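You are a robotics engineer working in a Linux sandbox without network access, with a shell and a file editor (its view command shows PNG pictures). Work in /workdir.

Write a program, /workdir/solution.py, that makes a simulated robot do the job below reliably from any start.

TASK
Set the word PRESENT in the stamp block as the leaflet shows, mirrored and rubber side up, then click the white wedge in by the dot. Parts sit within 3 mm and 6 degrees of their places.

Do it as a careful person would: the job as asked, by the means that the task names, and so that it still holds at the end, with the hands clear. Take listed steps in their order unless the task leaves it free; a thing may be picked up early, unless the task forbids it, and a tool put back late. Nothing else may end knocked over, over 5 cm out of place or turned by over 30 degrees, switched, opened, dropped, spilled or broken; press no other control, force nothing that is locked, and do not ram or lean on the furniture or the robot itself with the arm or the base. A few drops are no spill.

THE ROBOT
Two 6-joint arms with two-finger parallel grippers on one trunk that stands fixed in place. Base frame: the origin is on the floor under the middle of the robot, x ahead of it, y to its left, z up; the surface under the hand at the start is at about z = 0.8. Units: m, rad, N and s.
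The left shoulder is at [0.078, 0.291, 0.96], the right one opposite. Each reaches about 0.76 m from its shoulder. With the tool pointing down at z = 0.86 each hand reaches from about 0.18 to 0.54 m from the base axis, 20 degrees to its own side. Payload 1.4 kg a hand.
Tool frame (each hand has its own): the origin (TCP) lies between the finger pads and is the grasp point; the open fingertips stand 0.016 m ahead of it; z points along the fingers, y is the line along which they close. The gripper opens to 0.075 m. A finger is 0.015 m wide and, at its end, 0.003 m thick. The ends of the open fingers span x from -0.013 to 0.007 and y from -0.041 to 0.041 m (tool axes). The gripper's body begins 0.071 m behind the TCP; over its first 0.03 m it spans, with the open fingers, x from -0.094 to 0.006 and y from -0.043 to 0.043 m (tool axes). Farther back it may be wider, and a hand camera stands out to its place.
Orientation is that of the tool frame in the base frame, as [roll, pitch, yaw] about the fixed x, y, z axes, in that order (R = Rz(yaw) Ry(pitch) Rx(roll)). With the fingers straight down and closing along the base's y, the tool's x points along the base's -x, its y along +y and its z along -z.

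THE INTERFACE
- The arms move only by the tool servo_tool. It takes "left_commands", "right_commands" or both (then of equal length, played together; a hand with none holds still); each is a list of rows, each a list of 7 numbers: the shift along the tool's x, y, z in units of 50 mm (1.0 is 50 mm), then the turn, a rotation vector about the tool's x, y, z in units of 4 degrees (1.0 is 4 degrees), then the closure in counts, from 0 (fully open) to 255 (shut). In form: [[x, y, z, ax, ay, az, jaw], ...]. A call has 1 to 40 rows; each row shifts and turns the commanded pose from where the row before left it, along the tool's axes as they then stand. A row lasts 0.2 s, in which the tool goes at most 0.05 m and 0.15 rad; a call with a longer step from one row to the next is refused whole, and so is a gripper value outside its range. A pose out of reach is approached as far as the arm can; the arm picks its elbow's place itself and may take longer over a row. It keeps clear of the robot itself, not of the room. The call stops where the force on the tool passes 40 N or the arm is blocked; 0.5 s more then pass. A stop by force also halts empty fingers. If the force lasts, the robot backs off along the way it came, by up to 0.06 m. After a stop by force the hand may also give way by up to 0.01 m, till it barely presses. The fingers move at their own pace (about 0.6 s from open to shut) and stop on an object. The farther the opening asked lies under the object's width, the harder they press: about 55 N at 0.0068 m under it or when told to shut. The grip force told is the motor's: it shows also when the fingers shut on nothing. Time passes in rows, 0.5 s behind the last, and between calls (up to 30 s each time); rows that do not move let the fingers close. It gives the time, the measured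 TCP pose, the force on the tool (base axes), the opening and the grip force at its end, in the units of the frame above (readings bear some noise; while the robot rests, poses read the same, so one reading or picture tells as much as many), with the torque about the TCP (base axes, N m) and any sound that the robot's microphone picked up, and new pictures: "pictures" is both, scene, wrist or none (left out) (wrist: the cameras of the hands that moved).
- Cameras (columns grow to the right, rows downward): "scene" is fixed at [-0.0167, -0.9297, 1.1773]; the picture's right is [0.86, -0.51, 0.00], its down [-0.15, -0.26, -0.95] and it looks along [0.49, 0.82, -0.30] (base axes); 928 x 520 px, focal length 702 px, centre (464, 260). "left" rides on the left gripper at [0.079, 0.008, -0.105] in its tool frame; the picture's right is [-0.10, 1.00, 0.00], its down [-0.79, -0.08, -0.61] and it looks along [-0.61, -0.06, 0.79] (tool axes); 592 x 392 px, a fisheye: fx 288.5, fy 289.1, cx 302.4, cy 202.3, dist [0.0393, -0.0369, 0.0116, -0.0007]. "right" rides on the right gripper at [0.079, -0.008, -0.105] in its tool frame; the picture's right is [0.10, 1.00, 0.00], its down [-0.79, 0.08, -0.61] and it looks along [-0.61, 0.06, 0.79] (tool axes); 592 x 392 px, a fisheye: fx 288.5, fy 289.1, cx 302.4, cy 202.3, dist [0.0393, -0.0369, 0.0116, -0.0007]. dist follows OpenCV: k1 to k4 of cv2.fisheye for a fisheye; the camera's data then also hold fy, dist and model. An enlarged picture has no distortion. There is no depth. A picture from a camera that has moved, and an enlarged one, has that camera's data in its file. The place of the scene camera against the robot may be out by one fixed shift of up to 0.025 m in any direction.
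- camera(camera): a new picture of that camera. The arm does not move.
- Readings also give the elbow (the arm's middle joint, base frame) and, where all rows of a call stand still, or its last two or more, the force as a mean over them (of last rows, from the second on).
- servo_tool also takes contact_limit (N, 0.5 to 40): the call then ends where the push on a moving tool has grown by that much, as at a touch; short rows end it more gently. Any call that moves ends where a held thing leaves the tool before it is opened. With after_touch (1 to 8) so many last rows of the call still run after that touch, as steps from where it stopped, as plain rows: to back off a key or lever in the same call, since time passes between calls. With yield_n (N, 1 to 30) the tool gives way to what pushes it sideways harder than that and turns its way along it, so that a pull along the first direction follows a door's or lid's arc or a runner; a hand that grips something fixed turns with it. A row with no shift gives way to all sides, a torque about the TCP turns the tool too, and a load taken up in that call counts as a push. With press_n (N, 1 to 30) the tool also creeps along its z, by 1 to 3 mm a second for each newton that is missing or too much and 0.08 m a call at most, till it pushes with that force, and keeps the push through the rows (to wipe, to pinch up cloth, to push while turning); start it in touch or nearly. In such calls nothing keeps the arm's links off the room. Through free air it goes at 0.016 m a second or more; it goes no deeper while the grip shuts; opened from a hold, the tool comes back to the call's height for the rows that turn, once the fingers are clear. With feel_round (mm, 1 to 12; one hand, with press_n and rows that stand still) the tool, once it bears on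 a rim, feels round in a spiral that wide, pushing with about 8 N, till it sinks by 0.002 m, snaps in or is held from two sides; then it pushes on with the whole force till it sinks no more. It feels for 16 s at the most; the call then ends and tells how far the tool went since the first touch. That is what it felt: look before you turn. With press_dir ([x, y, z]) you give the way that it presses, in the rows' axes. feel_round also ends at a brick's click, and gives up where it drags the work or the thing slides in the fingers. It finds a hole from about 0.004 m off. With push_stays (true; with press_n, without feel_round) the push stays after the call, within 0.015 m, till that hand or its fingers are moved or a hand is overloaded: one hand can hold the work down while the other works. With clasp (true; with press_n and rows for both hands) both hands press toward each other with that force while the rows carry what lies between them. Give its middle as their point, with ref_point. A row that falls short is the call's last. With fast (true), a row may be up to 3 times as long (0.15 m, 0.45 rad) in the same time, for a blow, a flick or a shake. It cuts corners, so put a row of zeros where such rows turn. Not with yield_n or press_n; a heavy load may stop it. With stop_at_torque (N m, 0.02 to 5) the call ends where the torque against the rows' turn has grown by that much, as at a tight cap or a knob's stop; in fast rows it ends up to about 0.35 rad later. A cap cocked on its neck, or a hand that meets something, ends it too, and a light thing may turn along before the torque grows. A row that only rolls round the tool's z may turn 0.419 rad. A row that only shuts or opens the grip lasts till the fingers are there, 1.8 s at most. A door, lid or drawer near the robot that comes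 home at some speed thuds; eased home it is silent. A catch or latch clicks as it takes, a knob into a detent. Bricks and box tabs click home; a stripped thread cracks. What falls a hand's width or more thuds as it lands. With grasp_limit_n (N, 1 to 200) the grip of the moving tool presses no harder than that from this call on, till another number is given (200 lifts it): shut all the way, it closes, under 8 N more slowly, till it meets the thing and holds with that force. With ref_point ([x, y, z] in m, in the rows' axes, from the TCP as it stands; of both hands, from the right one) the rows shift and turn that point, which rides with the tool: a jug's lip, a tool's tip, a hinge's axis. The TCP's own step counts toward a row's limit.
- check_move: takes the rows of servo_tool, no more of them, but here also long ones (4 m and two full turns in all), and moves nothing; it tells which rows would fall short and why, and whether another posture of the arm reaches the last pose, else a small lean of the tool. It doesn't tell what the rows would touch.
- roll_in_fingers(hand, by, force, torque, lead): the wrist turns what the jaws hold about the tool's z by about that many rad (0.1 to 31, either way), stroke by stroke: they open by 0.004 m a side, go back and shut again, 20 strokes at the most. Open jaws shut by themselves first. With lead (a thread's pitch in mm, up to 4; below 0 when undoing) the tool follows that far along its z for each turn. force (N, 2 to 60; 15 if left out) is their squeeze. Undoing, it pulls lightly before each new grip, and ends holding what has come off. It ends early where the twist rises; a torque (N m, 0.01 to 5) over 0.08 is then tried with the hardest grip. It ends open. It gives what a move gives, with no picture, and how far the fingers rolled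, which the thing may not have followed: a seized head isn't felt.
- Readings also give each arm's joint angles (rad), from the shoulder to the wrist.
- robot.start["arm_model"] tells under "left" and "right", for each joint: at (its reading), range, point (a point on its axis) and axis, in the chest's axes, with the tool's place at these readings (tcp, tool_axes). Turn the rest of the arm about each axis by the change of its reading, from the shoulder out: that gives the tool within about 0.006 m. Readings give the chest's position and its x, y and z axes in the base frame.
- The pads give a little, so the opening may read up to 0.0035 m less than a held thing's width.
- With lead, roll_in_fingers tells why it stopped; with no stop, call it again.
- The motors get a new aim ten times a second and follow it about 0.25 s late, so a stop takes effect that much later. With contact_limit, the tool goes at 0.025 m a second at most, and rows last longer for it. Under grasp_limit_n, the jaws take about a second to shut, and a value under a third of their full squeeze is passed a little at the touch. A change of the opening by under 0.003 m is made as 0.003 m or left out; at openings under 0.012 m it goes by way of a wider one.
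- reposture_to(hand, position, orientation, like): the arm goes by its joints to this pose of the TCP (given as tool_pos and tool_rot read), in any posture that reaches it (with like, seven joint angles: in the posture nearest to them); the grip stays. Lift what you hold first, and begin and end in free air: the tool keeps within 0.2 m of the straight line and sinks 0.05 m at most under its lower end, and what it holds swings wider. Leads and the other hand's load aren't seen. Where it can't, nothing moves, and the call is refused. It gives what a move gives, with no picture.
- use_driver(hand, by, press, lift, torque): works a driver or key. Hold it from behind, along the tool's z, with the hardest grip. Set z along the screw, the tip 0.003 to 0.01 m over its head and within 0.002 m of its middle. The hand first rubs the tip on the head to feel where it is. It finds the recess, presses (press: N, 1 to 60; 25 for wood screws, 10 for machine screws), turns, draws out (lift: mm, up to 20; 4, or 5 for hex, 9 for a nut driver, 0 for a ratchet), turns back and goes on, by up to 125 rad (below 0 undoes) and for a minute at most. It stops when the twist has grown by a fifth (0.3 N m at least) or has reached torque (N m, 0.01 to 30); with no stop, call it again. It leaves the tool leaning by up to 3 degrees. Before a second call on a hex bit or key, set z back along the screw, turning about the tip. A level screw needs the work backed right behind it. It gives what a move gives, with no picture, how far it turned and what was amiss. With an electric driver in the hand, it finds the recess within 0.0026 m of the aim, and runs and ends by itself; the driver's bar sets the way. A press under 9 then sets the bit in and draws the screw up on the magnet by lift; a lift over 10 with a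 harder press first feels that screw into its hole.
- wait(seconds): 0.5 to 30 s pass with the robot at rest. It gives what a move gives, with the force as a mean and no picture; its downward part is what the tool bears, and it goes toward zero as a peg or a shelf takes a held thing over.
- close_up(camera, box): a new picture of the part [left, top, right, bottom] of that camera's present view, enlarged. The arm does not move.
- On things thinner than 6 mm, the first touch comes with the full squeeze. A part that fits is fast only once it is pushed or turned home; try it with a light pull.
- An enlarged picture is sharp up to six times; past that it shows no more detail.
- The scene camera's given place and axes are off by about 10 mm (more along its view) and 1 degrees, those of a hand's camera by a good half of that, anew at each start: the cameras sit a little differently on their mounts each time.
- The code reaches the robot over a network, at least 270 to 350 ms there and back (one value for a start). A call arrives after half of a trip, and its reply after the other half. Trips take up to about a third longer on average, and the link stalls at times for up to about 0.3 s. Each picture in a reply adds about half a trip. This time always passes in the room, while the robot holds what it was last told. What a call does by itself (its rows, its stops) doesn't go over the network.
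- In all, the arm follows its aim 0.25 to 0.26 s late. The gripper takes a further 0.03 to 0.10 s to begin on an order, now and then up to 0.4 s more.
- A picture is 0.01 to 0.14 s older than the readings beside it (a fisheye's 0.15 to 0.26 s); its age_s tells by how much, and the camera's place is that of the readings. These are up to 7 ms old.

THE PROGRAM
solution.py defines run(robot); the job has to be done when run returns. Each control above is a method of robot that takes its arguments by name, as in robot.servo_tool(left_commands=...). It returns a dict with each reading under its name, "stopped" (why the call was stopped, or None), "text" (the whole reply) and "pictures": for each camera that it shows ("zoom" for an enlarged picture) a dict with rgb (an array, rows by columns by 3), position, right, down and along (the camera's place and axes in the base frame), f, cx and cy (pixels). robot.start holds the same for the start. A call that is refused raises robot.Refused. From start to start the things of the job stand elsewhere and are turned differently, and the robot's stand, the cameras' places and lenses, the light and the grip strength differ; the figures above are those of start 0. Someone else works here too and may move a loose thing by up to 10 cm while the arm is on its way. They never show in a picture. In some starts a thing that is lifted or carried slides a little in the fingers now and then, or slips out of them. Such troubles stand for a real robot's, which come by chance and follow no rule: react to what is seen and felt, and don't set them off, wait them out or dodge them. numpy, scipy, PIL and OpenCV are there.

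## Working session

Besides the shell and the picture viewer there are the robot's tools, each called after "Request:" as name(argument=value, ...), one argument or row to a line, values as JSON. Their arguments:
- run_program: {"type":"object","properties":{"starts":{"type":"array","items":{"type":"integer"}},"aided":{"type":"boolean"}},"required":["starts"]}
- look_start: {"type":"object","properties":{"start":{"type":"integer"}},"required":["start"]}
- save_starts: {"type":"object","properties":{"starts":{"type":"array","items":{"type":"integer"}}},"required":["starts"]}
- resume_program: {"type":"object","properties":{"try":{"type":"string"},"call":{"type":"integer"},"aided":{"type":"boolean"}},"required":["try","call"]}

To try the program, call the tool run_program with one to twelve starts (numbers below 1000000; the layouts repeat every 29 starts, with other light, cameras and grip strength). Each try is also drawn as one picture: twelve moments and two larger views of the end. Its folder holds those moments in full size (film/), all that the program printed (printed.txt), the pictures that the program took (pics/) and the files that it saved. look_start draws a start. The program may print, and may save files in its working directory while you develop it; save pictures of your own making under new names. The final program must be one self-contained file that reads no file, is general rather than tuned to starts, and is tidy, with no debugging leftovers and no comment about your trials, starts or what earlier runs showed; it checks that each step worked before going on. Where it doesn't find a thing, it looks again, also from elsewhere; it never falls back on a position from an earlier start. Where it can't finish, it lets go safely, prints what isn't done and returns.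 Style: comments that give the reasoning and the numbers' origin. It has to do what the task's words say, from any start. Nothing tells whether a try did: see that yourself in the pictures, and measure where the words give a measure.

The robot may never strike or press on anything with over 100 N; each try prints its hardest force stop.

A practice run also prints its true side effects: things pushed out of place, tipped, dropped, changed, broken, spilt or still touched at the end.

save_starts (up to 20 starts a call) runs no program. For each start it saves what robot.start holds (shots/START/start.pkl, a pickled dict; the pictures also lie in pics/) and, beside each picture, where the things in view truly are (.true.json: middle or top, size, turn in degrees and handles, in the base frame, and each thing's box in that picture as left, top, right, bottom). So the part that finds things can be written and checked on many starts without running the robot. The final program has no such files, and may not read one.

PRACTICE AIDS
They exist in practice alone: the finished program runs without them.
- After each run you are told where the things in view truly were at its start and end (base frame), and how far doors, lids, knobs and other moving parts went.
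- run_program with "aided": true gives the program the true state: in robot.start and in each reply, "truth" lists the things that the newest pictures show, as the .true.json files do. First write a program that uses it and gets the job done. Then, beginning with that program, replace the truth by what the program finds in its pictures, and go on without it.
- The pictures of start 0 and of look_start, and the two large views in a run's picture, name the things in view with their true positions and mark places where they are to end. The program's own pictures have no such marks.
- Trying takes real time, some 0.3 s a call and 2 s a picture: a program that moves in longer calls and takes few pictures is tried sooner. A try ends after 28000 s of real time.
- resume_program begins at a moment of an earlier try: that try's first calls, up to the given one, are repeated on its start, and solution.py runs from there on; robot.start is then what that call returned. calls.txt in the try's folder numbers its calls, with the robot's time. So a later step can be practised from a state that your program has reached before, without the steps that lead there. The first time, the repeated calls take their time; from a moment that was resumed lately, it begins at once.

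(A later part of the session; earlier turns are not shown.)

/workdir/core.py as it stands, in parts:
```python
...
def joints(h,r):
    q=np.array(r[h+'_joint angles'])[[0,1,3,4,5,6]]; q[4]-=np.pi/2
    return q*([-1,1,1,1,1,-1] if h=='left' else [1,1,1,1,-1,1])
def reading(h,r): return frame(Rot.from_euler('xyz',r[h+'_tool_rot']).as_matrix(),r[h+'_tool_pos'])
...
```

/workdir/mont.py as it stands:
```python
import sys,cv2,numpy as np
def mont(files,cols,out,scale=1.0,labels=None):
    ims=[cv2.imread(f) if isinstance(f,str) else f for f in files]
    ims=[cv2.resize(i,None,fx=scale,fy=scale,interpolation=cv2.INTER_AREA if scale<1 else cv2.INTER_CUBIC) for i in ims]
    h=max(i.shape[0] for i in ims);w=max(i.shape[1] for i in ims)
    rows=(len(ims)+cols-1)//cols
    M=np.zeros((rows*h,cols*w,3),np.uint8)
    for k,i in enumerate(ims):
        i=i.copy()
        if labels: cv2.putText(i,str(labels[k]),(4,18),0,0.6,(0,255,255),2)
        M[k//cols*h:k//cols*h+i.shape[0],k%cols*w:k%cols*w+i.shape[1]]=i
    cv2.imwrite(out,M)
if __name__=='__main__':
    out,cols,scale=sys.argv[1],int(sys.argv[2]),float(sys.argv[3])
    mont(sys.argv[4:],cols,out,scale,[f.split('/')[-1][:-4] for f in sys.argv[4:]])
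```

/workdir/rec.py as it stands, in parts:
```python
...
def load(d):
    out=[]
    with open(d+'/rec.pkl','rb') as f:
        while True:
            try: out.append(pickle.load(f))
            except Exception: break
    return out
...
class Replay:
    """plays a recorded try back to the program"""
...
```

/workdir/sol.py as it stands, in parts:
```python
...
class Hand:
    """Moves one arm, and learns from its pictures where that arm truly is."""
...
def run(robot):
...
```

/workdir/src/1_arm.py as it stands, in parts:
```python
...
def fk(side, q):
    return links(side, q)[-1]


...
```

```bash
cd /workdir && cat src/7_hand.py
```

```text
# ---------------------------------------------------------------------------------------------
# One arm with its gripper and camera
# ---------------------------------------------------------------------------------------------

class Setback(Exception):
    """A step did not work out; the job looks again and goes on from what it finds."""


FULL_OPENING = 0.075
# A moving joint trails its command by its friction: this far (rad), as measured in slow steps.
LAG = np.array([0.0045, 0.016, 0.009, 0.0095, 0.01, 0.0068])
STIFFNESS = np.array([80, 80, 80, 15, 10, 10])     # N m to the rad, as measured by pressing on the block
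# How far the readings may be out before any picture: each joint's zero, the arm's base against
# the block, and a rest at the tool that changes with the posture.
ERROR_SPREAD = np.r_[[0.035] * 6, 0.025, 0.025, 0.012, 0.01, 0.01, 0.1, [0.0015] * 3, [0.007] * 3]
# The board lies loose. Its sliding adds to those errors: a shift, and a turn about a point 0.3 m off.
SLIDE = np.diag(np.r_[[0] * 6, 1, 1, 0, 0, 0, 1 / 0.3, [0] * 6] ** 2)


class Hand:
    """Moves one arm, and learns from its pictures where that arm truly is."""

    def __init__(self, robot, side):
        self.robot, self.side = robot, side
        self.mount = nominal_mount(side)
        self.base = np.eye(4)                      # the base frame in the block's, once that is found
        self.errors, self.covariance = np.zeros(18), np.diag(ERROR_SPREAD ** 2)
        self.dazzled = False                       # whether its camera has overexposed the board
        self.clicked = False
        self.read(robot.start)
        self.command = self.pictured = self.joints
        self.sag = np.zeros(6)                     # the middle of each joint's friction band
        self.heading = np.zeros(6)                 # to which side of that band each joint leans
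        self.in_step = False                       # whether command is what the robot aims at
        self.trail = []                            # the last way that it travelled, backwards
        self.jaw = FULL_OPENING
        self.load = None                           # the held part, and its pose in the tool frame
        self.home = ik(side, pose(attitude(0, 8), (0.24, 0.33 * SIDES[side], 1.03)))

    # ----- Where the arm is

    def read(self, reply):
        self.reply = reply
        turn = Rotation.from_euler("xyz", reply[f"{self.side}_tool_rot"]).as_matrix()
        self.reading = pose(turn, reply[f"{self.side}_tool_pos"])
        self.joints = ik(self.side, self.reading)
        self.opening = reply[f"{self.side}_opening"]
        self.clicked |= any(sound in str(reply.get("heard")) for sound in ("snap", "click"))

    def start_from(self, other):
        """Forgets what it knew of its errors, and takes the block's place from the other hand."""
        self.base = twist(other.errors[6:12]) @ other.base
        self.errors, self.covariance = np.zeros(18), np.diag(ERROR_SPREAD ** 2)

    def tool_at(self, q, errors=None):
        errors = self.errors if errors is None else errors
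        return twist(errors[..., 6:12]) @ self.base @ fk(self.side, q + errors[..., :6]) @ twist(errors[..., 12:])

    @property
    def tool(self):
        return self.tool_at(self.joints)

    def solve(self, T):
        """The joint readings at which the tool truly stands at T."""
        base = twist(self.errors[6:12]) @ self.base
        return ik(self.side, inv(base) @ T @ inv(twist(self.errors[12:]))) - self.errors[:6]

    def clearances(self, q, room, opening, load=None):
        """The gap between the room and each ball of the arm, the hand and its load."""
        chain = links(self.side, q + self.errors[:6])
        base = twist(self.errors[6:12]) @ self.base
        balls = hand_balls(opening)
        if load:
            corners = grid((-1, 0, 1), (-1, 0, 1), (-1, 1)) * load[0].half
            balls = np.vstack([balls, np.c_[apply(load[1], corners), np.zeros(len(corners))]])
        groups = [(self.tool_at(q), balls)] + [(base @ chain[k], group) for k, group in ARM_BALLS.items()]
        points = np.concatenate([apply(T, group[:, :3]) for T, group in groups], -2)
        return room.gaps(points) - np.concatenate([group[:, 3] for _, group in groups])

    def strain(self, T, room, opening, lift=0.03):
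        """A cost of tool poses: nil with room all round, infinite where the arm cannot stand or
        cannot rise straight up by lift."""
        q = self.solve(T)
        slack = np.minimum(joint_room(q), joint_room(self.solve(pose(p=lift * UP) @ T)))
        cost = np.full(len(T), np.inf)
        # 0.05 rad leave room for the friction band and for small corrections.
        ok = np.flatnonzero(slack > 0.05)
        for chunk in np.array_split(ok, len(ok) // 1500 + 1) if len(ok) else []:
            gaps = self.clearances(q[chunk], room, opening)
            cost[chunk] = np.where(gaps.min(1) > 0.001, 0.25 * (ramp(gaps, 0.008, 0) ** 2).sum(1), np.inf)
        return cost + ramp(slack, 0.2, 0.05) ** 2

    # ----- Seeing

    def view_of(self, picture):
        fingers = carried(inv(self.mount), finger_solids(self.opening))
        return View(picture, self.tool @ self.mount, fingers)

    def picture(self):
        return self.robot.camera(camera=self.side)["pictures"][self.side]

    def look(self, solids):
        """A new picture, placed by the block and board in it."""
        view = self.view_of(self.picture())
        self.place(view, solids)
        return view

    def place(self, view, solids):
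        """Fits a view to the block and lets a Kalman filter put the misfit down to the arm's errors."""
        kept = np.r_[np.ones(12), [np.exp(-norm(self.joints - self.pictured) / 0.5) * 0.9] * 6]
        self.errors = self.errors * kept
        self.covariance = self.covariance * np.outer(kept, kept) + np.diag((1 - kept ** 2) * ERROR_SPREAD ** 2)
        self.pictured = self.joints
        view.pose = self.tool @ self.mount
        view.balance()
        slopes = untwist(self.tool_at(self.joints, self.errors + 1e-5 * np.eye(18)) @ inv(self.tool)).T * 1e5
        unsure = np.trace((slopes @ self.covariance @ slopes.T)[:3, :3]) > 0.008 ** 2
        # If no fit holds close by, the board may have been knocked aside; that takes better proof.
        fits = [(False, True, 0), (True, True, 0), (True, True, 0.015), (False, False, 0)]
        if unsure:     # a dazzled view shows little but the block, so to start from, it needs most of that
            rim = FIXTURE.edges[FIXTURE.names == "rim", :3]
            fits = [] if view.dazzled and view.sees(rim).mean() < 0.8 else fits[1:2]
        for rough, ends, slid in fits:
            covariance = self.covariance + slid ** 2 * SLIDE
            before = slopes @ covariance @ slopes.T
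            shift, after, share = fit_fixture(view, before, solids, rough, ends)
            if share > (0.85 if slid else 0.68):
                gain = covariance @ slopes.T @ np.linalg.inv(before)
                self.errors = self.errors + gain @ untwist(inv(shift))
                self.covariance = covariance - gain @ (before - after) @ gain.T
                view.pose, view.placed = inv(shift) @ view.pose, True
                self.dazzled |= view.dazzled
                break
        log("  place", self.side, "dazzled" * int(view.dazzled), *(["share %.2f" % share, "rough" * rough + "long" * (not ends) + "SLID" * bool(slid), (untwist(inv(self.tool) @ shift @ self.tool) * 1e3).round(1)] if fits else ["no fit"]))
        return view.placed

    def enlarge(self, view, point, size):
        """A close-up of size (m) across round a point of the view just taken."""
        half = int(np.clip(view.scale(point) * size * 500, 48, 190))
        limit = np.array(view.rgb.shape[1::-1]) - half
        x, y = np.clip(view.pixels(point), half, limit).astype(int).tolist()
        reply = self.robot.close_up(camera=self.side, box=[x - half, y - half, x + half, y + half])
        zoom = View(reply["pictures"]["zoom"], view.pose, view.fingers)
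        zoom.board_colour = view.board_colour
        return zoom

    # ----- Moving

    def rows(self, commands):
        T = fk(self.side, np.vstack([self.command, commands]))
        steps = untwist(inv(T[:-1]) @ T[1:])
        jaw = round(255 * (1 - self.jaw / FULL_OPENING))
        return np.c_[steps[:, :3] / 0.05, np.degrees(steps[:, 3:]) / 4, np.full(len(steps), jaw)].tolist()

    def send(self, commands, **options):
        """Plays joint commands, a row each. A stop ends it with a Setback."""
        for first in range(0, len(commands), 40):
            batch = commands[first:first + 40]
            try:
                self.read(self.robot.servo_tool(**{f"{self.side}_commands": self.rows(batch)}, **options))
            except self.robot.Refused as refusal:
                raise Setback(f"a move was refused: {refusal}") from None
            self.command = batch[-1]
            if "out of reach" in self.reply["text"]:
                self.in_step = False
            if self.reply["stopped"]:
                self.rest()
                raise Setback(f"the {self.side} arm stopped: {self.reply['stopped']}")

    def rest(self):
        """After the robot has moved by its own rules, its aim is only known to be near the reading."""
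        self.command, self.heading, self.in_step = self.joints, np.zeros(6), False

    def get_in_step(self):
        """Rows are relative, so in free air the aim is set anew by an absolute move on the spot."""
        q = np.clip(self.command, JOINT_LOW + 0.02, JOINT_HIGH - 0.02)
        T = fk(self.side, q)
        try:
            self.read(self.robot.reposture_to(
                hand=self.side, position=T[:3, 3].tolist(), like=self.reply[f"{self.side}_joint angles"],
                orientation=Rotation.from_matrix(T[:3, :3]).as_euler("xyz").tolist()))
            self.command, self.in_step = q, True
        except self.robot.Refused:
            pass

    def between(self, a, b, step):
        """Joint angles from a (left out) to b, at most step apart at the tool. The tool turns
        accordingly slowly, and never by the 0.15 rad that a row is allowed."""
        T = fk(self.side, np.linspace(a, b, 9))
        moves = untwist(inv(T[:-1]) @ T[1:])
        count = 8 * max(norm(moves[:, :3], axis=1).max() / step, norm(moves[:, 3:], axis=1).max() / min(0.13, 6 * step))
        return np.linspace(a, b, int(count) + 2)[1:]

    def follow(self, path, step=0.04, free=True):
        """Goes through joint readings, each command leading its joint by the friction band. A move
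        in free air also shows where the middle of that band lies."""
        commands, start, expected = [self.command], self.joints, self.joints
        for q in path:
            self.heading = np.clip(self.heading + (q - start) / 0.0015, -1, 1)
            command = np.clip(q + self.sag + LAG * self.heading, JOINT_LOW + 0.015, JOINT_HIGH - 0.015)
            if len(commands) > 1 and step > 0.02:  # the arm trails by a row, and would cut the corner
                commands.append(commands[-1])
            commands.extend(self.between(commands[-1], command, step))
            start, expected = q, np.clip(expected, command - self.sag - LAG, command - self.sag + LAG)
        # A gentle end and a row at rest, or the soft arm would still swing in the next picture.
        self.send([*commands[1:-1], *self.between(*commands[-2:], 0.008), commands[-1]])
        log("  follow", ((self.joints - expected) * 1e3).round(), (self.sag * 1e3).round(), free, self.in_step)
        if free and self.in_step:                  # each landing scatters, so it is believed only a little
            self.sag += 0.15 * (expected - self.joints).clip(-0.015, 0.015)

    def straight(self, T, step=0.012, free=True):
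        """Moves the tool along a line to T, which has to lie close by."""
        start = self.tool
        move = untwist(inv(start) @ T)
        shares = np.linspace(0, 1, int(norm(move[:3]) / 0.012) + 2)[1:]
        path = self.solve(start @ twist(shares[:, None] * move))
        if joint_room(path).min() < -0.1 or norm(move[3:]) > rad(35):
            raise Setback("a pose is out of reach")
        self.follow(path, step, free)

    def settle(self, T, tolerance, free=True):
        """Corrects until the fingertips are within tolerance (x, y, z) of their place at T.
        Each move lands up to 2 mm off by chance, so a third correction would be no better."""
        for _ in range(2):
            miss = (self.tool - T)[:3] @ [0, 0, 0.012, 1]
            log("  settle", (miss * 1e3).round(1))
            if (np.abs(miss) > tolerance).any():
                self.straight(T, free=free)

    def push(self, tip, forces):
        """With a point of the tool that already touches, pushes with one force after the other
        and eases off again. Each joint is aimed just as far ahead as its spring needs for that
        force: an aim straight below the tool would also push sideways, by up to a third."""
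        slopes = (apply(self.tool_at(self.joints + 1e-5 * np.eye(6)), [tip])[:, 0] - apply(self.tool, [tip])) * 1e5
        commands = [self.command]
        for aim in [*(self.command + forces @ slopes.T / STIFFNESS), self.command]:
            commands += [*self.between(commands[-1], aim, 0.012), aim]
        self.send(commands[1:])

    def way_out(self, T, height, room, opening):
        """The shift that lifts the tool from T by height, within the plane between the fingers:
        upright if there is room, else aslant, as under the leaning leaflet."""
        upward = UP - T[:3, 1] * T[2, 1]
        upward = upward / upward[2] if upward[2] > 0.5 else UP
        shifts = height * (upward + np.outer((0, 0.35, -0.35, 0.7, -0.7), unit(np.cross(T[:3, 1], UP))))
        q = self.solve(pose(p=shifts[:, None] * np.linspace(0, 1, 5)[:, None]) @ T)
        gaps = self.clearances(q.reshape(-1, 6), room, opening, self.load).reshape(len(shifts), 5, -1)
        lack = (np.minimum(gaps[:, :1], 0.01) - gaps).max((1, 2))      # of 1 cm, or of what there is at T
        return shifts[(lack + 0.001 * np.array([0, 1, 1, 2, 2]) + 0.1 * (-joint_room(q).min(1)).clip(0)).argmin()]

    def rise(self, height, room):
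        """Lifts the hand, as far as the joints allow."""
        shift = self.way_out(self.tool, height, room, self.opening)
        path = self.solve(pose(p=np.linspace(0, 1, 5)[1:, None] * shift) @ self.tool)
        path = path[path[:, 2] > 0.3]
        if len(path):
            self.follow(np.clip(path, JOINT_LOW + 0.02, JOINT_HIGH - 0.02), 0.015)

    def set_jaw(self, opening):
        self.jaw = min(opening, FULL_OPENING)
        self.send([self.command] * 2)

    def is_empty(self):
        """Whether the fingers have shut on nothing: no part is thinner than 14 mm."""
        return self.opening < 0.008

    def route(self, goal, room, opening, margin):
        """The shortest of some simple joint paths to the goal that keeps this far from the room, if any."""
        start, s = self.joints, SIDES[self.side]

        def shifted(q, shift):
            moved = self.solve(pose(p=shift) @ self.tool_at(q))
            return np.clip(moved if moved[2] > 0.3 else q, JOINT_LOW + 0.03, JOINT_HIGH - 0.03)

        def keeps_clear(a, b):
            key = a.tobytes() + b.tobytes()
            if key not in known:
                qs = np.vstack([a, self.between(a, b, 0.012)])
                tools, needed = self.tool_at(qs)[:, :3, 3], margin
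                for place, there in ends:          # near the ends, no more room is asked than there is
                    needed = np.minimum(needed, there - 0.003 + margin * norm(tools - place, axis=1)[:, None] / 0.075)
                known[key] = (self.clearances(qs, room, opening, self.load) > needed).all()
            return known[key]

        known = {}
        ends = [(self.tool_at(q)[:3, 3], self.clearances(q, room, opening, self.load)) for q in (start, goal)]
        # An end is left or reached from above, along the leaflet's slope, or from beside the leaflet.
        shifts = [0.03 * UP, 0.07 * UP, 0.12 * UP, (0.025, 0, 0.04),
                  (0, 0.04, 0.005), (0.01, 0.08, 0.03), (-0.05, 0.02, 0.02)]
        exits, entries = ([[]] + [[q] for q in (shifted(end, shift) for shift in shifts) if keeps_clear(end, q)]
                          for end in (start, goal))
        exits += [self.trail[:k + 1] for k in range(1, len(self.trail))]          # or the way it came
        # Between the ends it goes directly, by a place high over the board, by an arc or by its home.
        places = [(-0.1, 0.06 * s, 0.12), (-0.08, 0, 0.16), (-0.15, 0.02 * s, 0.2), (-0.04, -0.05 * s, 0.12)]
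        high = self.solve(pose(attitude(-25 * s, np.array([15, 25, 25, 25])), places))
        middles = [[], *([q] for q in high if joint_room(q) > 0.03)]
        middles += [[shifted((start + goal) / 2, 0.06 * UP)], [self.home]]
        paths = [[start] + out + middle + into + [goal] for out, middle, into in product(exits, middles, entries)]
        for path in sorted(paths, key=lambda path: norm(np.diff(path, axis=0), axis=1).sum()):
            if all(map(keeps_clear, path, path[1:])):
                return path[1:]
        return None

    def travel(self, goal, room):
        """Goes to the goal with 15 mm to spare all round or, failing that, slowly with 6."""
        if joint_room(goal) < -0.05:
            raise Setback("a pose is out of reach")
        if not self.in_step:
            self.get_in_step()
        for margin, step in ((0.015, 0.04), (0.006, 0.021)):
            path = self.route(goal, room, self.opening if self.load else self.jaw, margin)
            if path:
                self.trail = [self.joints, *path][::-1]
                return self.follow(path, step)
        raise Setback(f"the {self.side} arm has no free way")
```

```bash
cd /workdir && awk '{n=substr($1,2)+0} n>=85&&n<=112' runs/027_start354/log.txt | cut -c1-190; sed -n '100,108p' runs/027_start354/calls.txt; cat gp.py
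```

```text
[85 169]   follow [-2. -9.  4.  6. -2. -0.] [ 1. -1. -8.  4.  1.  0.] True True
[86 169]   place right  share 0.00 long [0. 0. 0. 0. 0. 0.]
[87 169] inspect N right 0.84 rival 0.74 (63.4 -211.4 -11.7) yaw 30 tilt 0 ERR [ 5.4 -0.4  0.3] dyaw -179 ttilt 0 
[88 174]   follow [ 1.  7. -5.  5.  6. -4.] [ 1.  0. -9.  3.  1.  0.] True True
[89 174]   place right  share 0.76  [ 1.3 -2.3  0.2  3.3  2.2  1.8]
[90 174] inspect N right 0.79 rival 0.57 (57.9 -211.3 -10.4) yaw 29 tilt 4 ERR [-0.1 -0.3  1.6] dyaw -180 ttilt 0 
[90 174] plan N 2.69 right [-1.  0.  0.] tilt -9 [-0.138 -0.078 30.   ]
[91 179]   follow [  0. -19.  43. -16.  -5.   1.] [ 1. -1. -8.  3.  0.  1.] True True
[92 179]   place right  share 0.00 long [0. 0. 0. 0. 0. 0.]
[93 179] check N 0.90 4.0 (60.3 -212.7 -12.1) yaw 29 tilt 1 ERR [ 2.3 -1.7 -0.1] dyaw 180 ttilt 0 
[94 182]   follow [ -1. -22.  25. -81.   1.  -1.] [  1.   1. -10.   5.   1.   1.] True True
[95 185]   follow [  4.   8.  10. -20.  -2.   1.] [  1.   4. -12.   7.   1.   1.] True True
[96 185]   place right  share 0.00 long [0. 0. 0. 0. 0. 0.]
[97 185] check N 0.80 5.9 (64.1 -209.6 -9.0) yaw 30 tilt 1 ERR [6.1 1.4 3. ] dyaw -179 ttilt 0 
[97 185]   settle [-2.5 -1.7 -9.8]
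[98 188]   follow [ -1. -16.  10. -20.   4.  -0.] [  0.   2. -14.   9.   1.   1.] True True
[98 188]   settle [4.6 0.7 5.9]
[99 189]   follow [  3.  -0.   0. -20.  -6.   1.] [  1.   5. -15.  12.   0.   1.] True True
[100 190] grip N 19.9 of 21.0 57.9
[101 193]   follow [  3.  -5.  19. -99.  -2.   4.] [  0.   5. -15.  14.   1.   1.] True True
[102 193]   place right  share 0.00 long [0. 0. 0. 0. 0. 0.]
[103 193] load N 0.75 [ 3.1  0.4 -4.9] 6.0 (82.8 -183.9 27.9) yaw 30 tilt 7 ERR [11.8  5.1  5.9] dyaw 180 ttilt 7 
[103 193] destination 2.65 False (-90.0 -100.0 -12.0) yaw -60 tilt 0 tilt -6
[104] ODD stopped in row 9 (right hand): the force on the tool passed its limit at 40 N (the readings are from after the stop); the commanded pose is now the measured one {'stopped in row 9 
[104 197] SETBACK the right arm stopped: stopped in row 9 (right hand): the force on the tool passed its limit at 40 N (the readings are from after the stop); the commanded pose is now the m
[105 199]   follow [ -0.  18. -37.  53.   6.   1.] [ -0.   6. -18.  16.   2.   0.] True False
[106 199]   place right  share 0.91 roughSLID [ -6.1 -11.4  -3.2  -4.4   2.2   5.5]
[107 199] load N 0.75 [ 0.  -0.1 -0.1] -0.0 (20.5 -149.7 32.4) yaw -18 tilt 12 ERR [-1.5  1.3  0.4] dyaw 180 ttilt 11 
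[109 205]   follow [  1.   7. -20.   7.   6.  -1.] [ -0.   6. -18.  16.   2.   0.] True True
[110 205]   place right  share 0.93 roughSLID [ 8.2 15.9  4.1 -9.5  5.6 -1.9]
[111 205] load N 0.78 [ 0.1 -0.  -0.1] -0.0 (-88.3 -153.7 18.6) yaw -17 tilt 1 ERR [7.7 3.3 3.6] dyaw 180 ttilt 1 
[112 209]   follow [ -1.   5. -16.  11.  -4.   3.] [ -0.   4. -15.  15.   1.   0.] False True
[112 209]   settle [ 2.3 -0.2  2.2]
100 190.4 s servo_tool
101 192.8 s servo_tool
102 193.2 s camera
103 193.9 s close_up
104 197.3 s servo_tool
105 199.3 s servo_tool
106 199.8 s camera
107 200.6 s close_up
108 202.2 s reposture_to
# gp.py cols scale run:call ... -> m1.png
import rec,sys,cv2,numpy as np
from mont import mont
ims=[];C={}
for a in sys.argv[3:]:
    d,k=a.split(':'); d=d if 'start' in d else sorted(__import__('glob').glob('runs/*_start'+d))[-1][5:]
    if d not in C: C={d:rec.load('runs/'+d)}
    p=list(rec.decode(C[d][int(k)][2])['pictures'].values())[0]; ims.append(np.ascontiguousarray(p['rgb'][:,:,::-1]))
mont(ims,int(sys.argv[1]),'m1.png',float(sys.argv[2]),sys.argv[3:])
```

```bash
cd /workdir && python3 gp.py 3 0.7 027_start354:89 027_start354:92 027_start354:96 027_start354:102 027_start354:106 027_start354:110 && python3 - <<'EOF'
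import rec,numpy as np
L=[x for x in rec.load('runs/027_start354') if x[0]!='note']
for k in range(85,110):
    n,kw,r=L[k]
    if n in('servo_tool','reposture_to'): print(k,n,len(kw.get('right_commands',[])),np.round(r['right_tool_pos'],3),np.round(np.degrees(r['right_tool_rot'])),r['right_force'],r['right_torque'],np.round(r['right_joint angles'],2),r['right_elbow'], r.get('heard'))
print(L[104][2]['text'][:700])
EOF
grep leaflet runs/027_start354/log.txt
```

```text
85 servo_tool 35 [ 0.601 -0.261  0.872] [-177.   -7.  -62.] [-5.0, -0.3, 0.1] [0.04, -0.01, -0.03] [ 0.18  1.07  0.    0.67  1.3   1.68 -1.88] [0.307, -0.2551, 1.087] None
88 servo_tool 8 [ 0.575 -0.208  0.88 ] [-175.  -36.  -65.] [3.9, 1.0, 0.2] [0.0, 0.06, 0.05] [ 0.43  0.95  0.    1.07  1.    2.19 -1.65] [0.2729, -0.2019, 1.1142] None
91 servo_tool 7 [ 0.609 -0.272  0.871] [-177.  -11.  -63.] [-9.0, -1.6, -1.1] [-0.03, -0.04, -0.03] [ 0.18  1.09  0.    0.65  1.29  1.74 -1.87] [0.31, -0.2549, 1.082] None
94 servo_tool 3 [ 0.63  -0.27   0.871] [-172.  -10.  -64.] [-7.7, -1.0, -0.7] [0.03, -0.34, -0.12] [ 0.16  1.18  0.    0.49  1.3   1.69 -1.88] [0.3199, -0.2579, 1.062] None
95 servo_tool 8 [ 0.616 -0.27   0.834] [-177.   -8.  -63.] [-1.6, -0.1, 0.4] [0.05, -0.1, 0.04] [ 0.17  1.18  0.    0.62  1.24  1.7  -1.88] [0.3198, -0.257, 1.062] None
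98 servo_tool 3 [ 0.622 -0.268  0.85 ] [-175.   -8.  -63.] [-9.0, -1.2, 0.1] [-0.04, -0.11, -0.08] [ 0.16  1.2   0.    0.52  1.3   1.69 -1.89] [0.3218, -0.2569, 1.0559] None
99 servo_tool 2 [ 0.623 -0.268  0.845] [-176.   -9.  -63.] [1.5, 0.3, 0.7] [0.03, -0.05, 0.01] [ 0.17  1.22  0.    0.5   1.31  1.7  -1.89] [0.324, -0.2549, 1.052] None
100 servo_tool 2 [ 0.627 -0.267  0.85 ] [-175.   -9.  -63.] [4.3, 0.5, 0.2] [0.06, -0.08, -0.01] [ 0.17  1.21  0.    0.49  1.3   1.7  -1.89] [0.323, -0.2551, 1.0529] None
101 servo_tool 7 [ 0.635 -0.244  0.883] [-170.  -10.  -64.] [-9.0, -1.6, -4.2] [0.14, -0.45, 0.03] [ 0.21  1.16  0.    0.48  1.28  1.7  -1.85] [0.3161, -0.246, 1.0651] None
104 servo_tool 21 [ 0.597 -0.198  0.866] [-165.    4. -110.] [-2.9, -0.2, -1.3] [-0.01, -0.1, -0.04] [ 0.28  1.17  0.    0.5   1.23  1.68 -0.94] [0.312, -0.226, 1.064] None
105 servo_tool 5 [ 0.583 -0.206  0.89 ] [-167.    3. -110.] [5.6, 1.7, -0.1] [-0.03, -0.07, -0.04] [ 0.27  1.12  0.    0.5   1.32  1.67 -0.95] [0.308, -0.23, 1.0759] None
108 reposture_to 0 [ 0.584 -0.207  0.888] [-167.    3. -110.] [6.6, 2.7, 0.2] [-0.01, 0.05, 0.0] [ 0.27  1.12  0.    0.51  1.31  1.67 -0.95] [0.3069, -0.2311, 1.076] None
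109 servo_tool 10 [ 0.46  -0.211  0.866] [-176.   -4. -110.] [5.0, 2.3, 0.3] [-0.07, 0.05, 0.02] [ 0.34  0.69  0.    1.36  1.08  1.66 -0.89] [0.2372, -0.237, 1.1638] None
t: 197.3
left_tool_pos: [0.2331, 0.3296, 1.0298]
left_tool_rot: [-3.134, 0.131, -3.141]
left_force: [0.8, 0.0, -0.2]
left_torque: [0.01, -0.02, 0.01]
left_opening: 0.075
left_grip_force: 0.0
left_joint angles: [-0.155, -0.295, 0.0, 1.861, 1.447, 1.545, -0.155]
left_elbow: [0.0039, 0.291, 1.2132]
right_tool_pos: [0.5973, -0.198, 0.8663]
right_tool_rot: [-2.881, 0.063, -1.925]
right_force: [-2.9, -0.2, -1.3]
right_torque: [-0.01, -0.1, -0.04]
right_opening: 0.0199
right_grip_force: 58.1
right_joint angles: [0.284, 1.166, 0.0, 0.497, 1.232, 1.676, -0.939]
right_elbow: [0.312, -0.226, 1.064]
right joints allow a turn about the tool's z of: [0.175, -1.047]
chest position: [0.0001, 0.0001, 0.96]
c
[11 15] leaflet [-0.055 -0.48 ] 1.1502988304857336
```

View /workdir/m1.png

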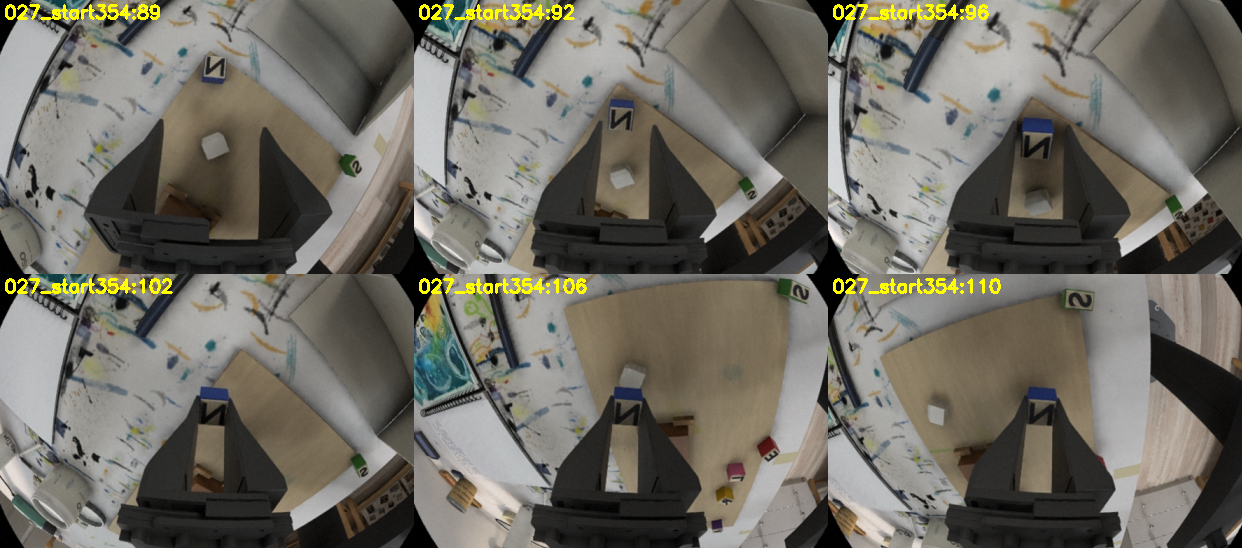

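```bash
cd /workdir && cat src/1_arm.py && cat > j1.py <<'EOF'
import sys,rec,devlog,numpy as np,importlib
sol=importlib.import_module(sys.argv[2]); a,b=int(sys.argv[3]),int(sys.argv[4])
devlog.QUIET[0]=True
R=rec.Replay('runs/'+sys.argv[1],b)
send=sol.Hand.send
def s(self,commands,**o):
    try: return send(self,commands,**o)
    finally:
        if R.n>=a:
            print(R.n,'cmd',np.round(commands[-1],3),'got',self.joints.round(3),'pos cmd',sol.fk(self.side,commands[-1])[:3,3].round(3),self.reading[:3,3].round(3))
            if R.n==b:
                for q in commands: print('   ',q.round(3),sol.fk(self.side,q)[:3,3].round(3))
sol.Hand.send=s
try: sol.run(R)
except R.End as e: print(e)
EOF
python3 j1.py 027_start354 sol_027 85 104 | cut -c1-200
```

```text
# ---------------------------------------------------------------------------------------------
# The arm's kinematics (base frame), from robot.start["arm_model"]
# ---------------------------------------------------------------------------------------------

SIDES = {"left": 1, "right": -1}
# Joints: base, shoulder, elbow, wrist pitch, wrist yaw, roll. The elbow is kept 0.4 rad short of
# straight, where small shifts of the tool would need large turns.
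JOINT_LOW = np.array([-2.583, -1.536, 0.4, -1.536, -1.536, -2.059])
JOINT_HIGH = np.array([2.583, 2.059, 3.054, 1.536, 1.536, 2.059])
SHOULDER, UPPER_ARM, FOREARM, WRIST = 0.02, 0.264, (0.245, 0.06), 0.074
FLANGE_TO_TCP = np.array([0.0439, 0, 0.1663])
FORWARD = rot(1, np.pi / 2)
DOWN = rot(1, np.pi)


def arm_base(side):
    return np.array([0.06, 0.3 * SIDES[side], 0.96])


def links(side, q):
    """The poses behind each of the six joints, and last that of the tool."""
    q = np.asarray(q, float)
    steps = [pose(rot(2, q[..., 0]), arm_base(side)),
             pose(rot(1, q[..., 1]), (SHOULDER, 0, 0)),
             pose(rot(1, q[..., 2] - np.pi / 2), (0, 0, UPPER_ARM)),
             pose(rot(1, q[..., 3]), (FOREARM[0], 0, FOREARM[1])),
             pose(rot(2, q[..., 4]), (WRIST, 0, 0)),
             pose(FORWARD @ rot(2, q[..., 5])),
             pose(p=FLANGE_TO_TCP)]
    chain = steps[:1]
    for step in steps[1:]:
        chain.append(chain[-1] @ step)
    return chain


def fk(side, q):
    return links(side, q)[-1]


def ik(side, T):
    """Joint angles for a tool pose, elbow up. Out of reach, the elbow lies beyond its range."""
    R = T[..., :3, :3]
    wrist = T[..., :3, 3] - R @ FLANGE_TO_TCP - arm_base(side)
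    base = np.arctan2(wrist[..., 1], wrist[..., 0])
    along = (rot(2, -base) @ R)[..., 2]
    yaw = np.arcsin(np.clip(along[..., 1], -1, 1))
    pitch = np.arctan2(-along[..., 2], along[..., 0])
    out = np.hypot(wrist[..., 0], wrist[..., 1]) - SHOULDER - WRIST * np.cos(pitch)
    high = wrist[..., 2] + WRIST * np.sin(pitch)
    span = np.hypot(out, high)
    cosine = (UPPER_ARM ** 2 + span ** 2 - np.hypot(*FOREARM) ** 2) / (2 * UPPER_ARM * span)
    upper = np.arctan2(high, out) + np.arccos(np.clip(cosine, -1, 1))
    fore = (np.arctan2(FOREARM[1], FOREARM[0])
            - np.arctan2(high - UPPER_ARM * np.sin(upper), out - UPPER_ARM * np.cos(upper)))
    rest = np.swapaxes(rot(2, base) @ rot(1, pitch) @ rot(2, yaw) @ FORWARD, -1, -2) @ R
    return np.stack([base, np.pi / 2 - upper, np.where(np.abs(cosine) < 1, fore + upper, 0),
                     pitch - fore, yaw, np.arctan2(rest[..., 1, 0], rest[..., 0, 0])], -1)


def joint_room(q):
    """How far the tightest joint is from its limit."""
    return np.minimum(q - JOINT_LOW, JOINT_HIGH - q).min(-1)


def attitude(yaw, tilt):
    """Fingers down, turned by yaw and leaning by tilt toward the camera's side (degrees)."""
    return rot(2, rad(yaw)) @ rot(1, -rad(tilt)) @ DOWN


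def nominal_mount(side):
    """The hand camera in the tool frame, as the robot's description gives it."""
    s = SIDES[side]
    right, along = np.array([-0.0976 * s, 0.9952, 0]), np.array([-0.6092, -0.0597 * s, 0.7908])
    R = Rotation.from_matrix(np.c_[right, np.cross(along, right), along]).as_matrix()
    return pose(R, (0.0792, 0.0078 * s, -0.1047))
85 cmd [ 0.178  1.094  0.649  1.314 -0.112 -1.887] got [ 0.18   1.07   0.67   1.306 -0.105 -1.881] pos cmd [ 0.602 -0.263  0.866] [ 0.601 -0.261  0.872]
88 cmd [ 0.436  0.921  1.083  0.986 -0.633 -1.639] got [ 0.432  0.944  1.077  0.997 -0.618 -1.65 ] pos cmd [ 0.577 -0.206  0.892] [ 0.575 -0.208  0.88 ]
91 cmd [ 0.173  1.126  0.588  1.316 -0.151 -1.88 ] got [ 0.177  1.092  0.648  1.288 -0.166 -1.873] pos cmd [ 0.612 -0.271  0.869] [ 0.609 -0.272  0.871]
94 cmd [ 0.158  1.214  0.444  1.398 -0.112 -1.887] got [ 0.16   1.174  0.488  1.303 -0.122 -1.883] pos cmd [ 0.613 -0.273  0.858] [ 0.63  -0.27   0.871]
95 cmd [ 0.166  1.191  0.599  1.268 -0.119 -1.875] got [ 0.165  1.18   0.612  1.251 -0.124 -1.881] pos cmd [ 0.613 -0.27   0.831] [ 0.616 -0.27   0.834]
98 cmd [ 0.168  1.231  0.485  1.341 -0.108 -1.898] got [ 0.164  1.196  0.518  1.302 -0.115 -1.892] pos cmd [ 0.616 -0.266  0.839] [ 0.622 -0.268  0.85 ]
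99 cmd [ 0.17   1.233  0.484  1.343 -0.129 -1.897] got [ 0.168  1.212  0.508  1.302 -0.125 -1.891] pos cmd [ 0.616 -0.268  0.84 ] [ 0.623 -0.268  0.845]
100 cmd [ 0.17   1.233  0.484  1.343 -0.129 -1.897] got [ 0.168  1.216  0.483  1.302 -0.125 -1.89 ] pos cmd [ 0.616 -0.268  0.84 ] [ 0.627 -0.267  0.85 ]
101 cmd [ 0.209  1.154  0.438  1.4   -0.137 -1.846] got [ 0.207  1.16   0.481  1.278 -0.13  -1.85 ] pos cmd [ 0.615 -0.248  0.893] [ 0.635 -0.244  0.883]
[104] ODD stopped in row 9 (right hand): the force on the tool passed its limit at 40 N (the readings are from after the stop); the commanded pose is now the measured one {'stopped in row 9 (right han
104 cmd [ 0.374  0.905  0.982  1.274 -0.021 -0.115] got [ 0.284  1.163  0.503  1.229 -0.105 -0.937] pos cmd [ 0.464 -0.15   0.865] [ 0.597 -0.198  0.866]
    [ 0.22   1.152  0.436  1.41  -0.128 -1.714] [ 0.608 -0.243  0.893]
    [ 0.232  1.15   0.435  1.419 -0.119 -1.583] [ 0.6   -0.238  0.893]
    [ 0.243  1.148  0.433  1.428 -0.11  -1.451] [ 0.591 -0.232  0.893]
    [ 0.254  1.146  0.431  1.438 -0.102 -1.319] [ 0.583 -0.225  0.892]
    [ 0.265  1.145  0.429  1.447 -0.093 -1.188] [ 0.574 -0.218  0.892]
    [ 0.276  1.143  0.427  1.456 -0.084 -1.056] [ 0.566 -0.211  0.892]
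    [ 0.287  1.141  0.426  1.465 -0.075 -0.924] [ 0.557 -0.203  0.892]
    [ 0.299  1.139  0.424  1.475 -0.067 -0.793] [ 0.549 -0.194  0.892]
    [ 0.31   1.138  0.422  1.484 -0.058 -0.661] [ 0.54  -0.185  0.893]
    [ 0.321  1.136  0.42   1.493 -0.049 -0.529] [ 0.532 -0.175  0.893]
    [ 0.332  1.134  0.419  1.502 -0.041 -0.398] [ 0.525 -0.165  0.894]
    [ 0.343  1.132  0.417  1.512 -0.032 -0.266] [ 0.517 -0.154  0.895]
    [ 0.354  1.131  0.415  1.521 -0.023 -0.134] [ 0.511 -0.144  0.896]
    [ 0.354  1.131  0.415  1.521 -0.023 -0.134] [ 0.511 -0.144  0.896]
    [ 0.364  1.018  0.699  1.398 -0.022 -0.124] [ 0.492 -0.145  0.881]
    [ 0.366  0.995  0.755  1.373 -0.022 -0.122] [ 0.487 -0.146  0.878]
    [ 0.368  0.972  0.812  1.348 -0.022 -0.12 ] [ 0.482 -0.147  0.875]
    [ 0.37   0.95   0.869  1.324 -0.022 -0.118] [ 0.476 -0.148  0.872]
    [ 0.372  0.927  0.925  1.299 -0.021 -0.116] [ 0.47  -0.149  0.868]
    [ 0.374  0.905  0.982  1.274 -0.021 -0.115] [ 0.464 -0.15   0.865]
    [ 0.374  0.905  0.982  1.274 -0.021 -0.115] [ 0.464 -0.15   0.865]
105 cmd [ 0.27   1.083  0.531  1.287 -0.092 -0.953] got [ 0.284  1.163  0.503  1.229 -0.105 -0.937] pos cmd [ 0.587 -0.207  0.898] [ 0.597 -0.198  0.866]
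end
```

```bash
cd /workdir && cat > j2.py <<'EOF'
import glob,re,pickle,os,numpy as np,rec
out=[]
for d in sorted(glob.glob('runs/02[3-7]_start*')+glob.glob('runs/01[57]_start*')):
    if not os.path.exists(d+'/log.txt'): continue
    L=[x for x in rec.load(d) if x[0]!='note']
    for l in open(d+'/log.txt'):
        m=re.match(r'\[(\d+) \d+\]   follow \[(.*?)\] \[(.*?)\] (\w+) (\w+)',l)
        if m:
            n=int(m[1]); name,kw,r=L[n]; side='left' if 'left_commands' in kw else 'right'
            q=np.array(r[side+'_joint angles'])
            out.append((d[5:],n,side,np.array(m[2].split(),float),q,m[4]=='True',m[5]=='True',np.array(r[side+'_force']),np.array(r[side+'_tool_pos']),len(kw[side+'_commands'])))
pickle.dump(out,open('follows.pkl','wb'))
EOF
python3 j2.py; cat > j3.py <<'EOF'
import pickle,numpy as np
F=pickle.load(open('follows.pkl','rb')); print(len(F))
G=[f for f in F if f[5] and f[6]]
el=np.array([f[4][3] for f in G]); E=np.array([f[3] for f in G])
for a,b in zip((0,.5,.55,.6,.65,.7,.8,1,1.5),(.5,.55,.6,.65,.7,.8,1,1.5,4)):
    k=(el>=a)&(el<b); print(a,b,k.sum(),np.sqrt((E[k]**2).mean(0)).round(0),'tool pitch err rms %.0f'%np.sqrt((E[k][:,1:4].sum(1)**2).mean()), 'max',np.abs(E[k][:,1:4].sum(1)).max())
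for f in G:
    if abs(f[3][1:4].sum())>35: print(f[0],f[1],f[2][0],f[3],f[4][[0,1,3,4,5,6]].round(2),f[7],f[8].round(2),f[9])
EOF
python3 j3.py | cut -c1-190 | head -70
```

```text
14499
0 0.5 179 [ 2. 19. 48. 28.  3.  3.] tool pitch err rms 29 max 242.0
0.5 0.55 170 [ 2. 12. 23. 21.  3.  3.] tool pitch err rms 17 max 152.0
0.55 0.6 238 [ 2. 10. 19. 16.  3.  3.] tool pitch err rms 14 max 103.0
0.6 0.65 323 [ 2. 10. 18. 18.  3.  3.] tool pitch err rms 16 max 122.0
0.65 0.7 407 [ 2.  8. 17. 11.  3.  3.] tool pitch err rms 9 max 35.0
0.7 0.8 1061 [ 2.  7. 14.  9.  3.  3.] tool pitch err rms 8 max 33.0
0.8 1 1743 [ 2.  6. 11.  8.  3.  3.] tool pitch err rms 7 max 38.0
1 1.5 4086 [2. 5. 7. 6. 3. 3.] tool pitch err rms 5 max 48.0
1.5 4 3807 [3. 6. 6. 6. 3. 4.] tool pitch err rms 7 max 32.0
015_start38 16 l [  1.  -7.  40. -85.  -0.  -2.] [0.8  0.98 0.52 1.33 1.58 0.27] [-4.3  5.8 -3.5] [ 0.41 -0.07  0.94] 11
015_start38 125 l [  1.  17. -30. -76.   3.  -2.] [0.67 1.11 0.48 1.29 1.6  0.68] [ 2.6 -1.1 -0.7] [ 0.46 -0.05  0.89] 16
015_start38 128 l [ -2.  31. -16.  26.   5.  -1.] [0.74 0.86 1.02 1.04 1.73 0.84] [ 7.6 -6.5  1.2] [ 0.42 -0.04  0.87] 5
015_start49 15 l [ -0.   2.  -4. -64.   1.   4.] [0.5  1.08 0.57 1.37 0.94 1.55] [-9.2  3.6 -2.1] [ 0.46 -0.07  0.95] 15
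015_start54 262 r [ 3. 20. 10.  8. -2. -3.] [0.78 0.96 0.83 1.27 1.66 0.48] [ 0.9  0.7 -0.1] [0.39 0.04 0.88] 14
017_start122 297 l [ -0.   2.  -4. -59.   7.   1.] [0.62 1.07 0.55 1.3  1.64 0.84] [-4.1  2.7 -1.1] [ 0.47 -0.02  0.89] 12
023_start113 289 r [  0. -17. -12. -11.  -4.  -3.] [0.96 1.06 0.5  1.17 1.64 0.16] [3.5 5.6 0.7] [0.38 0.15 0.91] 20
023_start125 198 l [ -0. -24.  46. -59.   1.   1.] [ 0.85  1.07  0.58  1.35  1.54 -0.46] [-6.7  8.3 -1.7] [ 0.4  -0.06  0.88] 16
023_start131 335 l [   2.   94. -419.   83.    4.    4.] [ 0.66  1.25  0.31  1.29  1.28 -0.83] [ 0.   0.4 -0.2] [ 0.49 -0.05  0.86] 3
023_start212 16 l [   2.   -7.   21. -132.    1.    1.] [0.48 1.02 0.6  1.32 1.45 1.8 ] [-10.5   5.4  -4.2] [ 0.52 -0.01  0.92] 8
023_start212 20 l [  -1.   -6.   12. -158.   -1.    1.] [ 0.56  1.12  0.52  1.28  1.44 -1.52] [-6.6  3.8 -2.5] [0.54 0.02 0.88] 20
024_start123 175 r [ -0.   0.  -3. -41.   8.   3.] [0.27 1.17 0.4  1.46 1.38 1.86] [-6.4 -1.7 -1.9] [ 0.56 -0.08  0.89] 6
024_start151 248 r [  1.   3.  -1. -74.   1.   1.] [0.53 1.01 0.59 1.39 1.58 0.57] [5.7 2.  1. ] [ 0.47 -0.03  0.91] 7
024_start151 258 r [-2. 23.  3. 13.  3.  1.] [ 0.41  0.91  1.15  1.15  2.19 -1.35] [ 0.8  0.7 -1.6] [ 0.53 -0.24  0.88] 17
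024_start151 491 r [ -2.   1.  -0. -67.   4.  -2.] [0.52 1.   0.62 1.39 1.58 0.56] [-2.  -0.8 -2.5] [ 0.47 -0.04  0.91] 8
024_start151 518 r [-1. 20. -2. 26.  1.  0.] [ 0.31  1.04  0.62  1.19  1.35 -0.66] [ 2.3  0.1 -1. ] [ 0.56 -0.13  0.89] 12
024_start151 796 r [  -4.    4.  -10. -106.    8.   -0.] [0.34 1.11 0.46 1.28 1.33 1.97] [-7.1 -1.7 -2.9] [ 0.58 -0.03  0.92] 10
024_start151 1011 r [  2.   1. -26. -66.  -2.   3.] [0.53 1.   0.6  1.39 1.58 0.57] [-3.9 -2.3 -2.5] [ 0.47 -0.03  0.91] 8
024_start151 1014 r [   0.    7.  -20. -139.    1.   -3.] [0.36 1.13 0.47 1.28 1.49 1.97] [-7.2 -2.5 -3.8] [ 0.59 -0.04  0.9 ] 16
024_start151 1038 r [-2. 19. -5. 27.  4. -3.] [0.36 1.08 0.62 1.34 1.42 1.98] [-6.1 -1.6 -2. ] [ 0.54 -0.04  0.88] 15
025_start151 349 l [  -1.   -7.   45. -150.    1.   -2.] [-0.02  1.23  0.63  1.26  1.    1.33] [-6.7 -0.8 -2. ] [0.58 0.19 0.85] 6
025_start151 363 l [  -1.  -13.   22. -131.    2.   -0.] [-0.02  1.21  0.63  1.27  1.    1.33] [-10.1  -1.8  -0.5] [0.58 0.19 0.85] 7
025_start151 392 l [   1.    9.  -12. -100.   -7.    5.] [0.26 1.11 0.59 1.28 1.49 1.3 ] [ 1.1 -0.4 -0.1] [0.56 0.11 0.87] 14
026_start327 51 r [ 0. 17. 20.  4.  2.  3.] [ 0.22  1.08  0.63  1.47  1.59 -0.32] [ 3.8  1.2 -0.1] [ 0.51 -0.22  0.87] 13
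027_start354 94 r [ -1. -22.  25. -81.   1.  -1.] [ 0.16  1.18  0.49  1.3   1.69 -1.88] [-7.7 -1.  -0.7] [ 0.63 -0.27  0.87] 3
027_start354 101 r [  3.  -5.  19. -99.  -2.   4.] [ 0.21  1.16  0.48  1.28  1.7  -1.85] [-9.  -1.6 -4.2] [ 0.63 -0.24  0.88] 7
027_start354 149 r [ -2. -10.  -2. -80.   1.   0.] [0.35 1.13 0.47 1.27 1.34 1.98] [-14.   -4.3  -5.5] [ 0.58 -0.03  0.91] 7
027_start354 152 r [ -0.  36. -18.  30.  -5.   3.] [0.21 1.   1.03 0.94 1.   1.88] [10.3  1.1 -1.3] [ 0.56 -0.06  0.86] 6
```

```bash
cd /workdir && cat > j4.py <<'EOF'
import pickle,numpy as np,cv2
F=[f for f in pickle.load(open('follows.pkl','rb')) if f[5] and f[6]]
Q=np.array([f[4][[0,1,3,4,5,6]] for f in F]); E=np.array([f[3] for f in F])/1e3; X=Q-E
im=np.full((600,1300,3),255,np.uint8)
def draw(x,y,x0,x1,y0,y1,off):
    for k in np.argsort(-E[:,3]):
        u=int((x[k]-x0)/(x1-x0)*600)+off; v=int(590-(y[k]-y0)/(y1-y0)*580)
        if off<=u<off+600: cv2.circle(im,(u,v),2 if E[k,3]>-.04 else 4,(200,200,200) if E[k,3]>-.025 else (0,180,255) if E[k,3]>-.04 else (0,0,255),-1)
    for t in np.arange(np.ceil(x0*10)/10,x1,.1): cv2.putText(im,'%.1f'%t,(int((t-x0)/(x1-x0)*600)+off,595),0,.4,(0,0,0))
    for t in np.arange(np.ceil(y0*10)/10,y1,.1): cv2.putText(im,'%.1f'%t,(off,int(590-(t-y0)/(y1-y0)*580)),0,.4,(0,0,0))
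draw(X[:,2],X[:,3],.35,1.1,.9,1.6,0); draw(X[:,1],X[:,3],.6,1.5,.9,1.6,650)
cv2.imwrite('m1.png',im)
EOF
python3 j4.py
```

```text
(no output)
```

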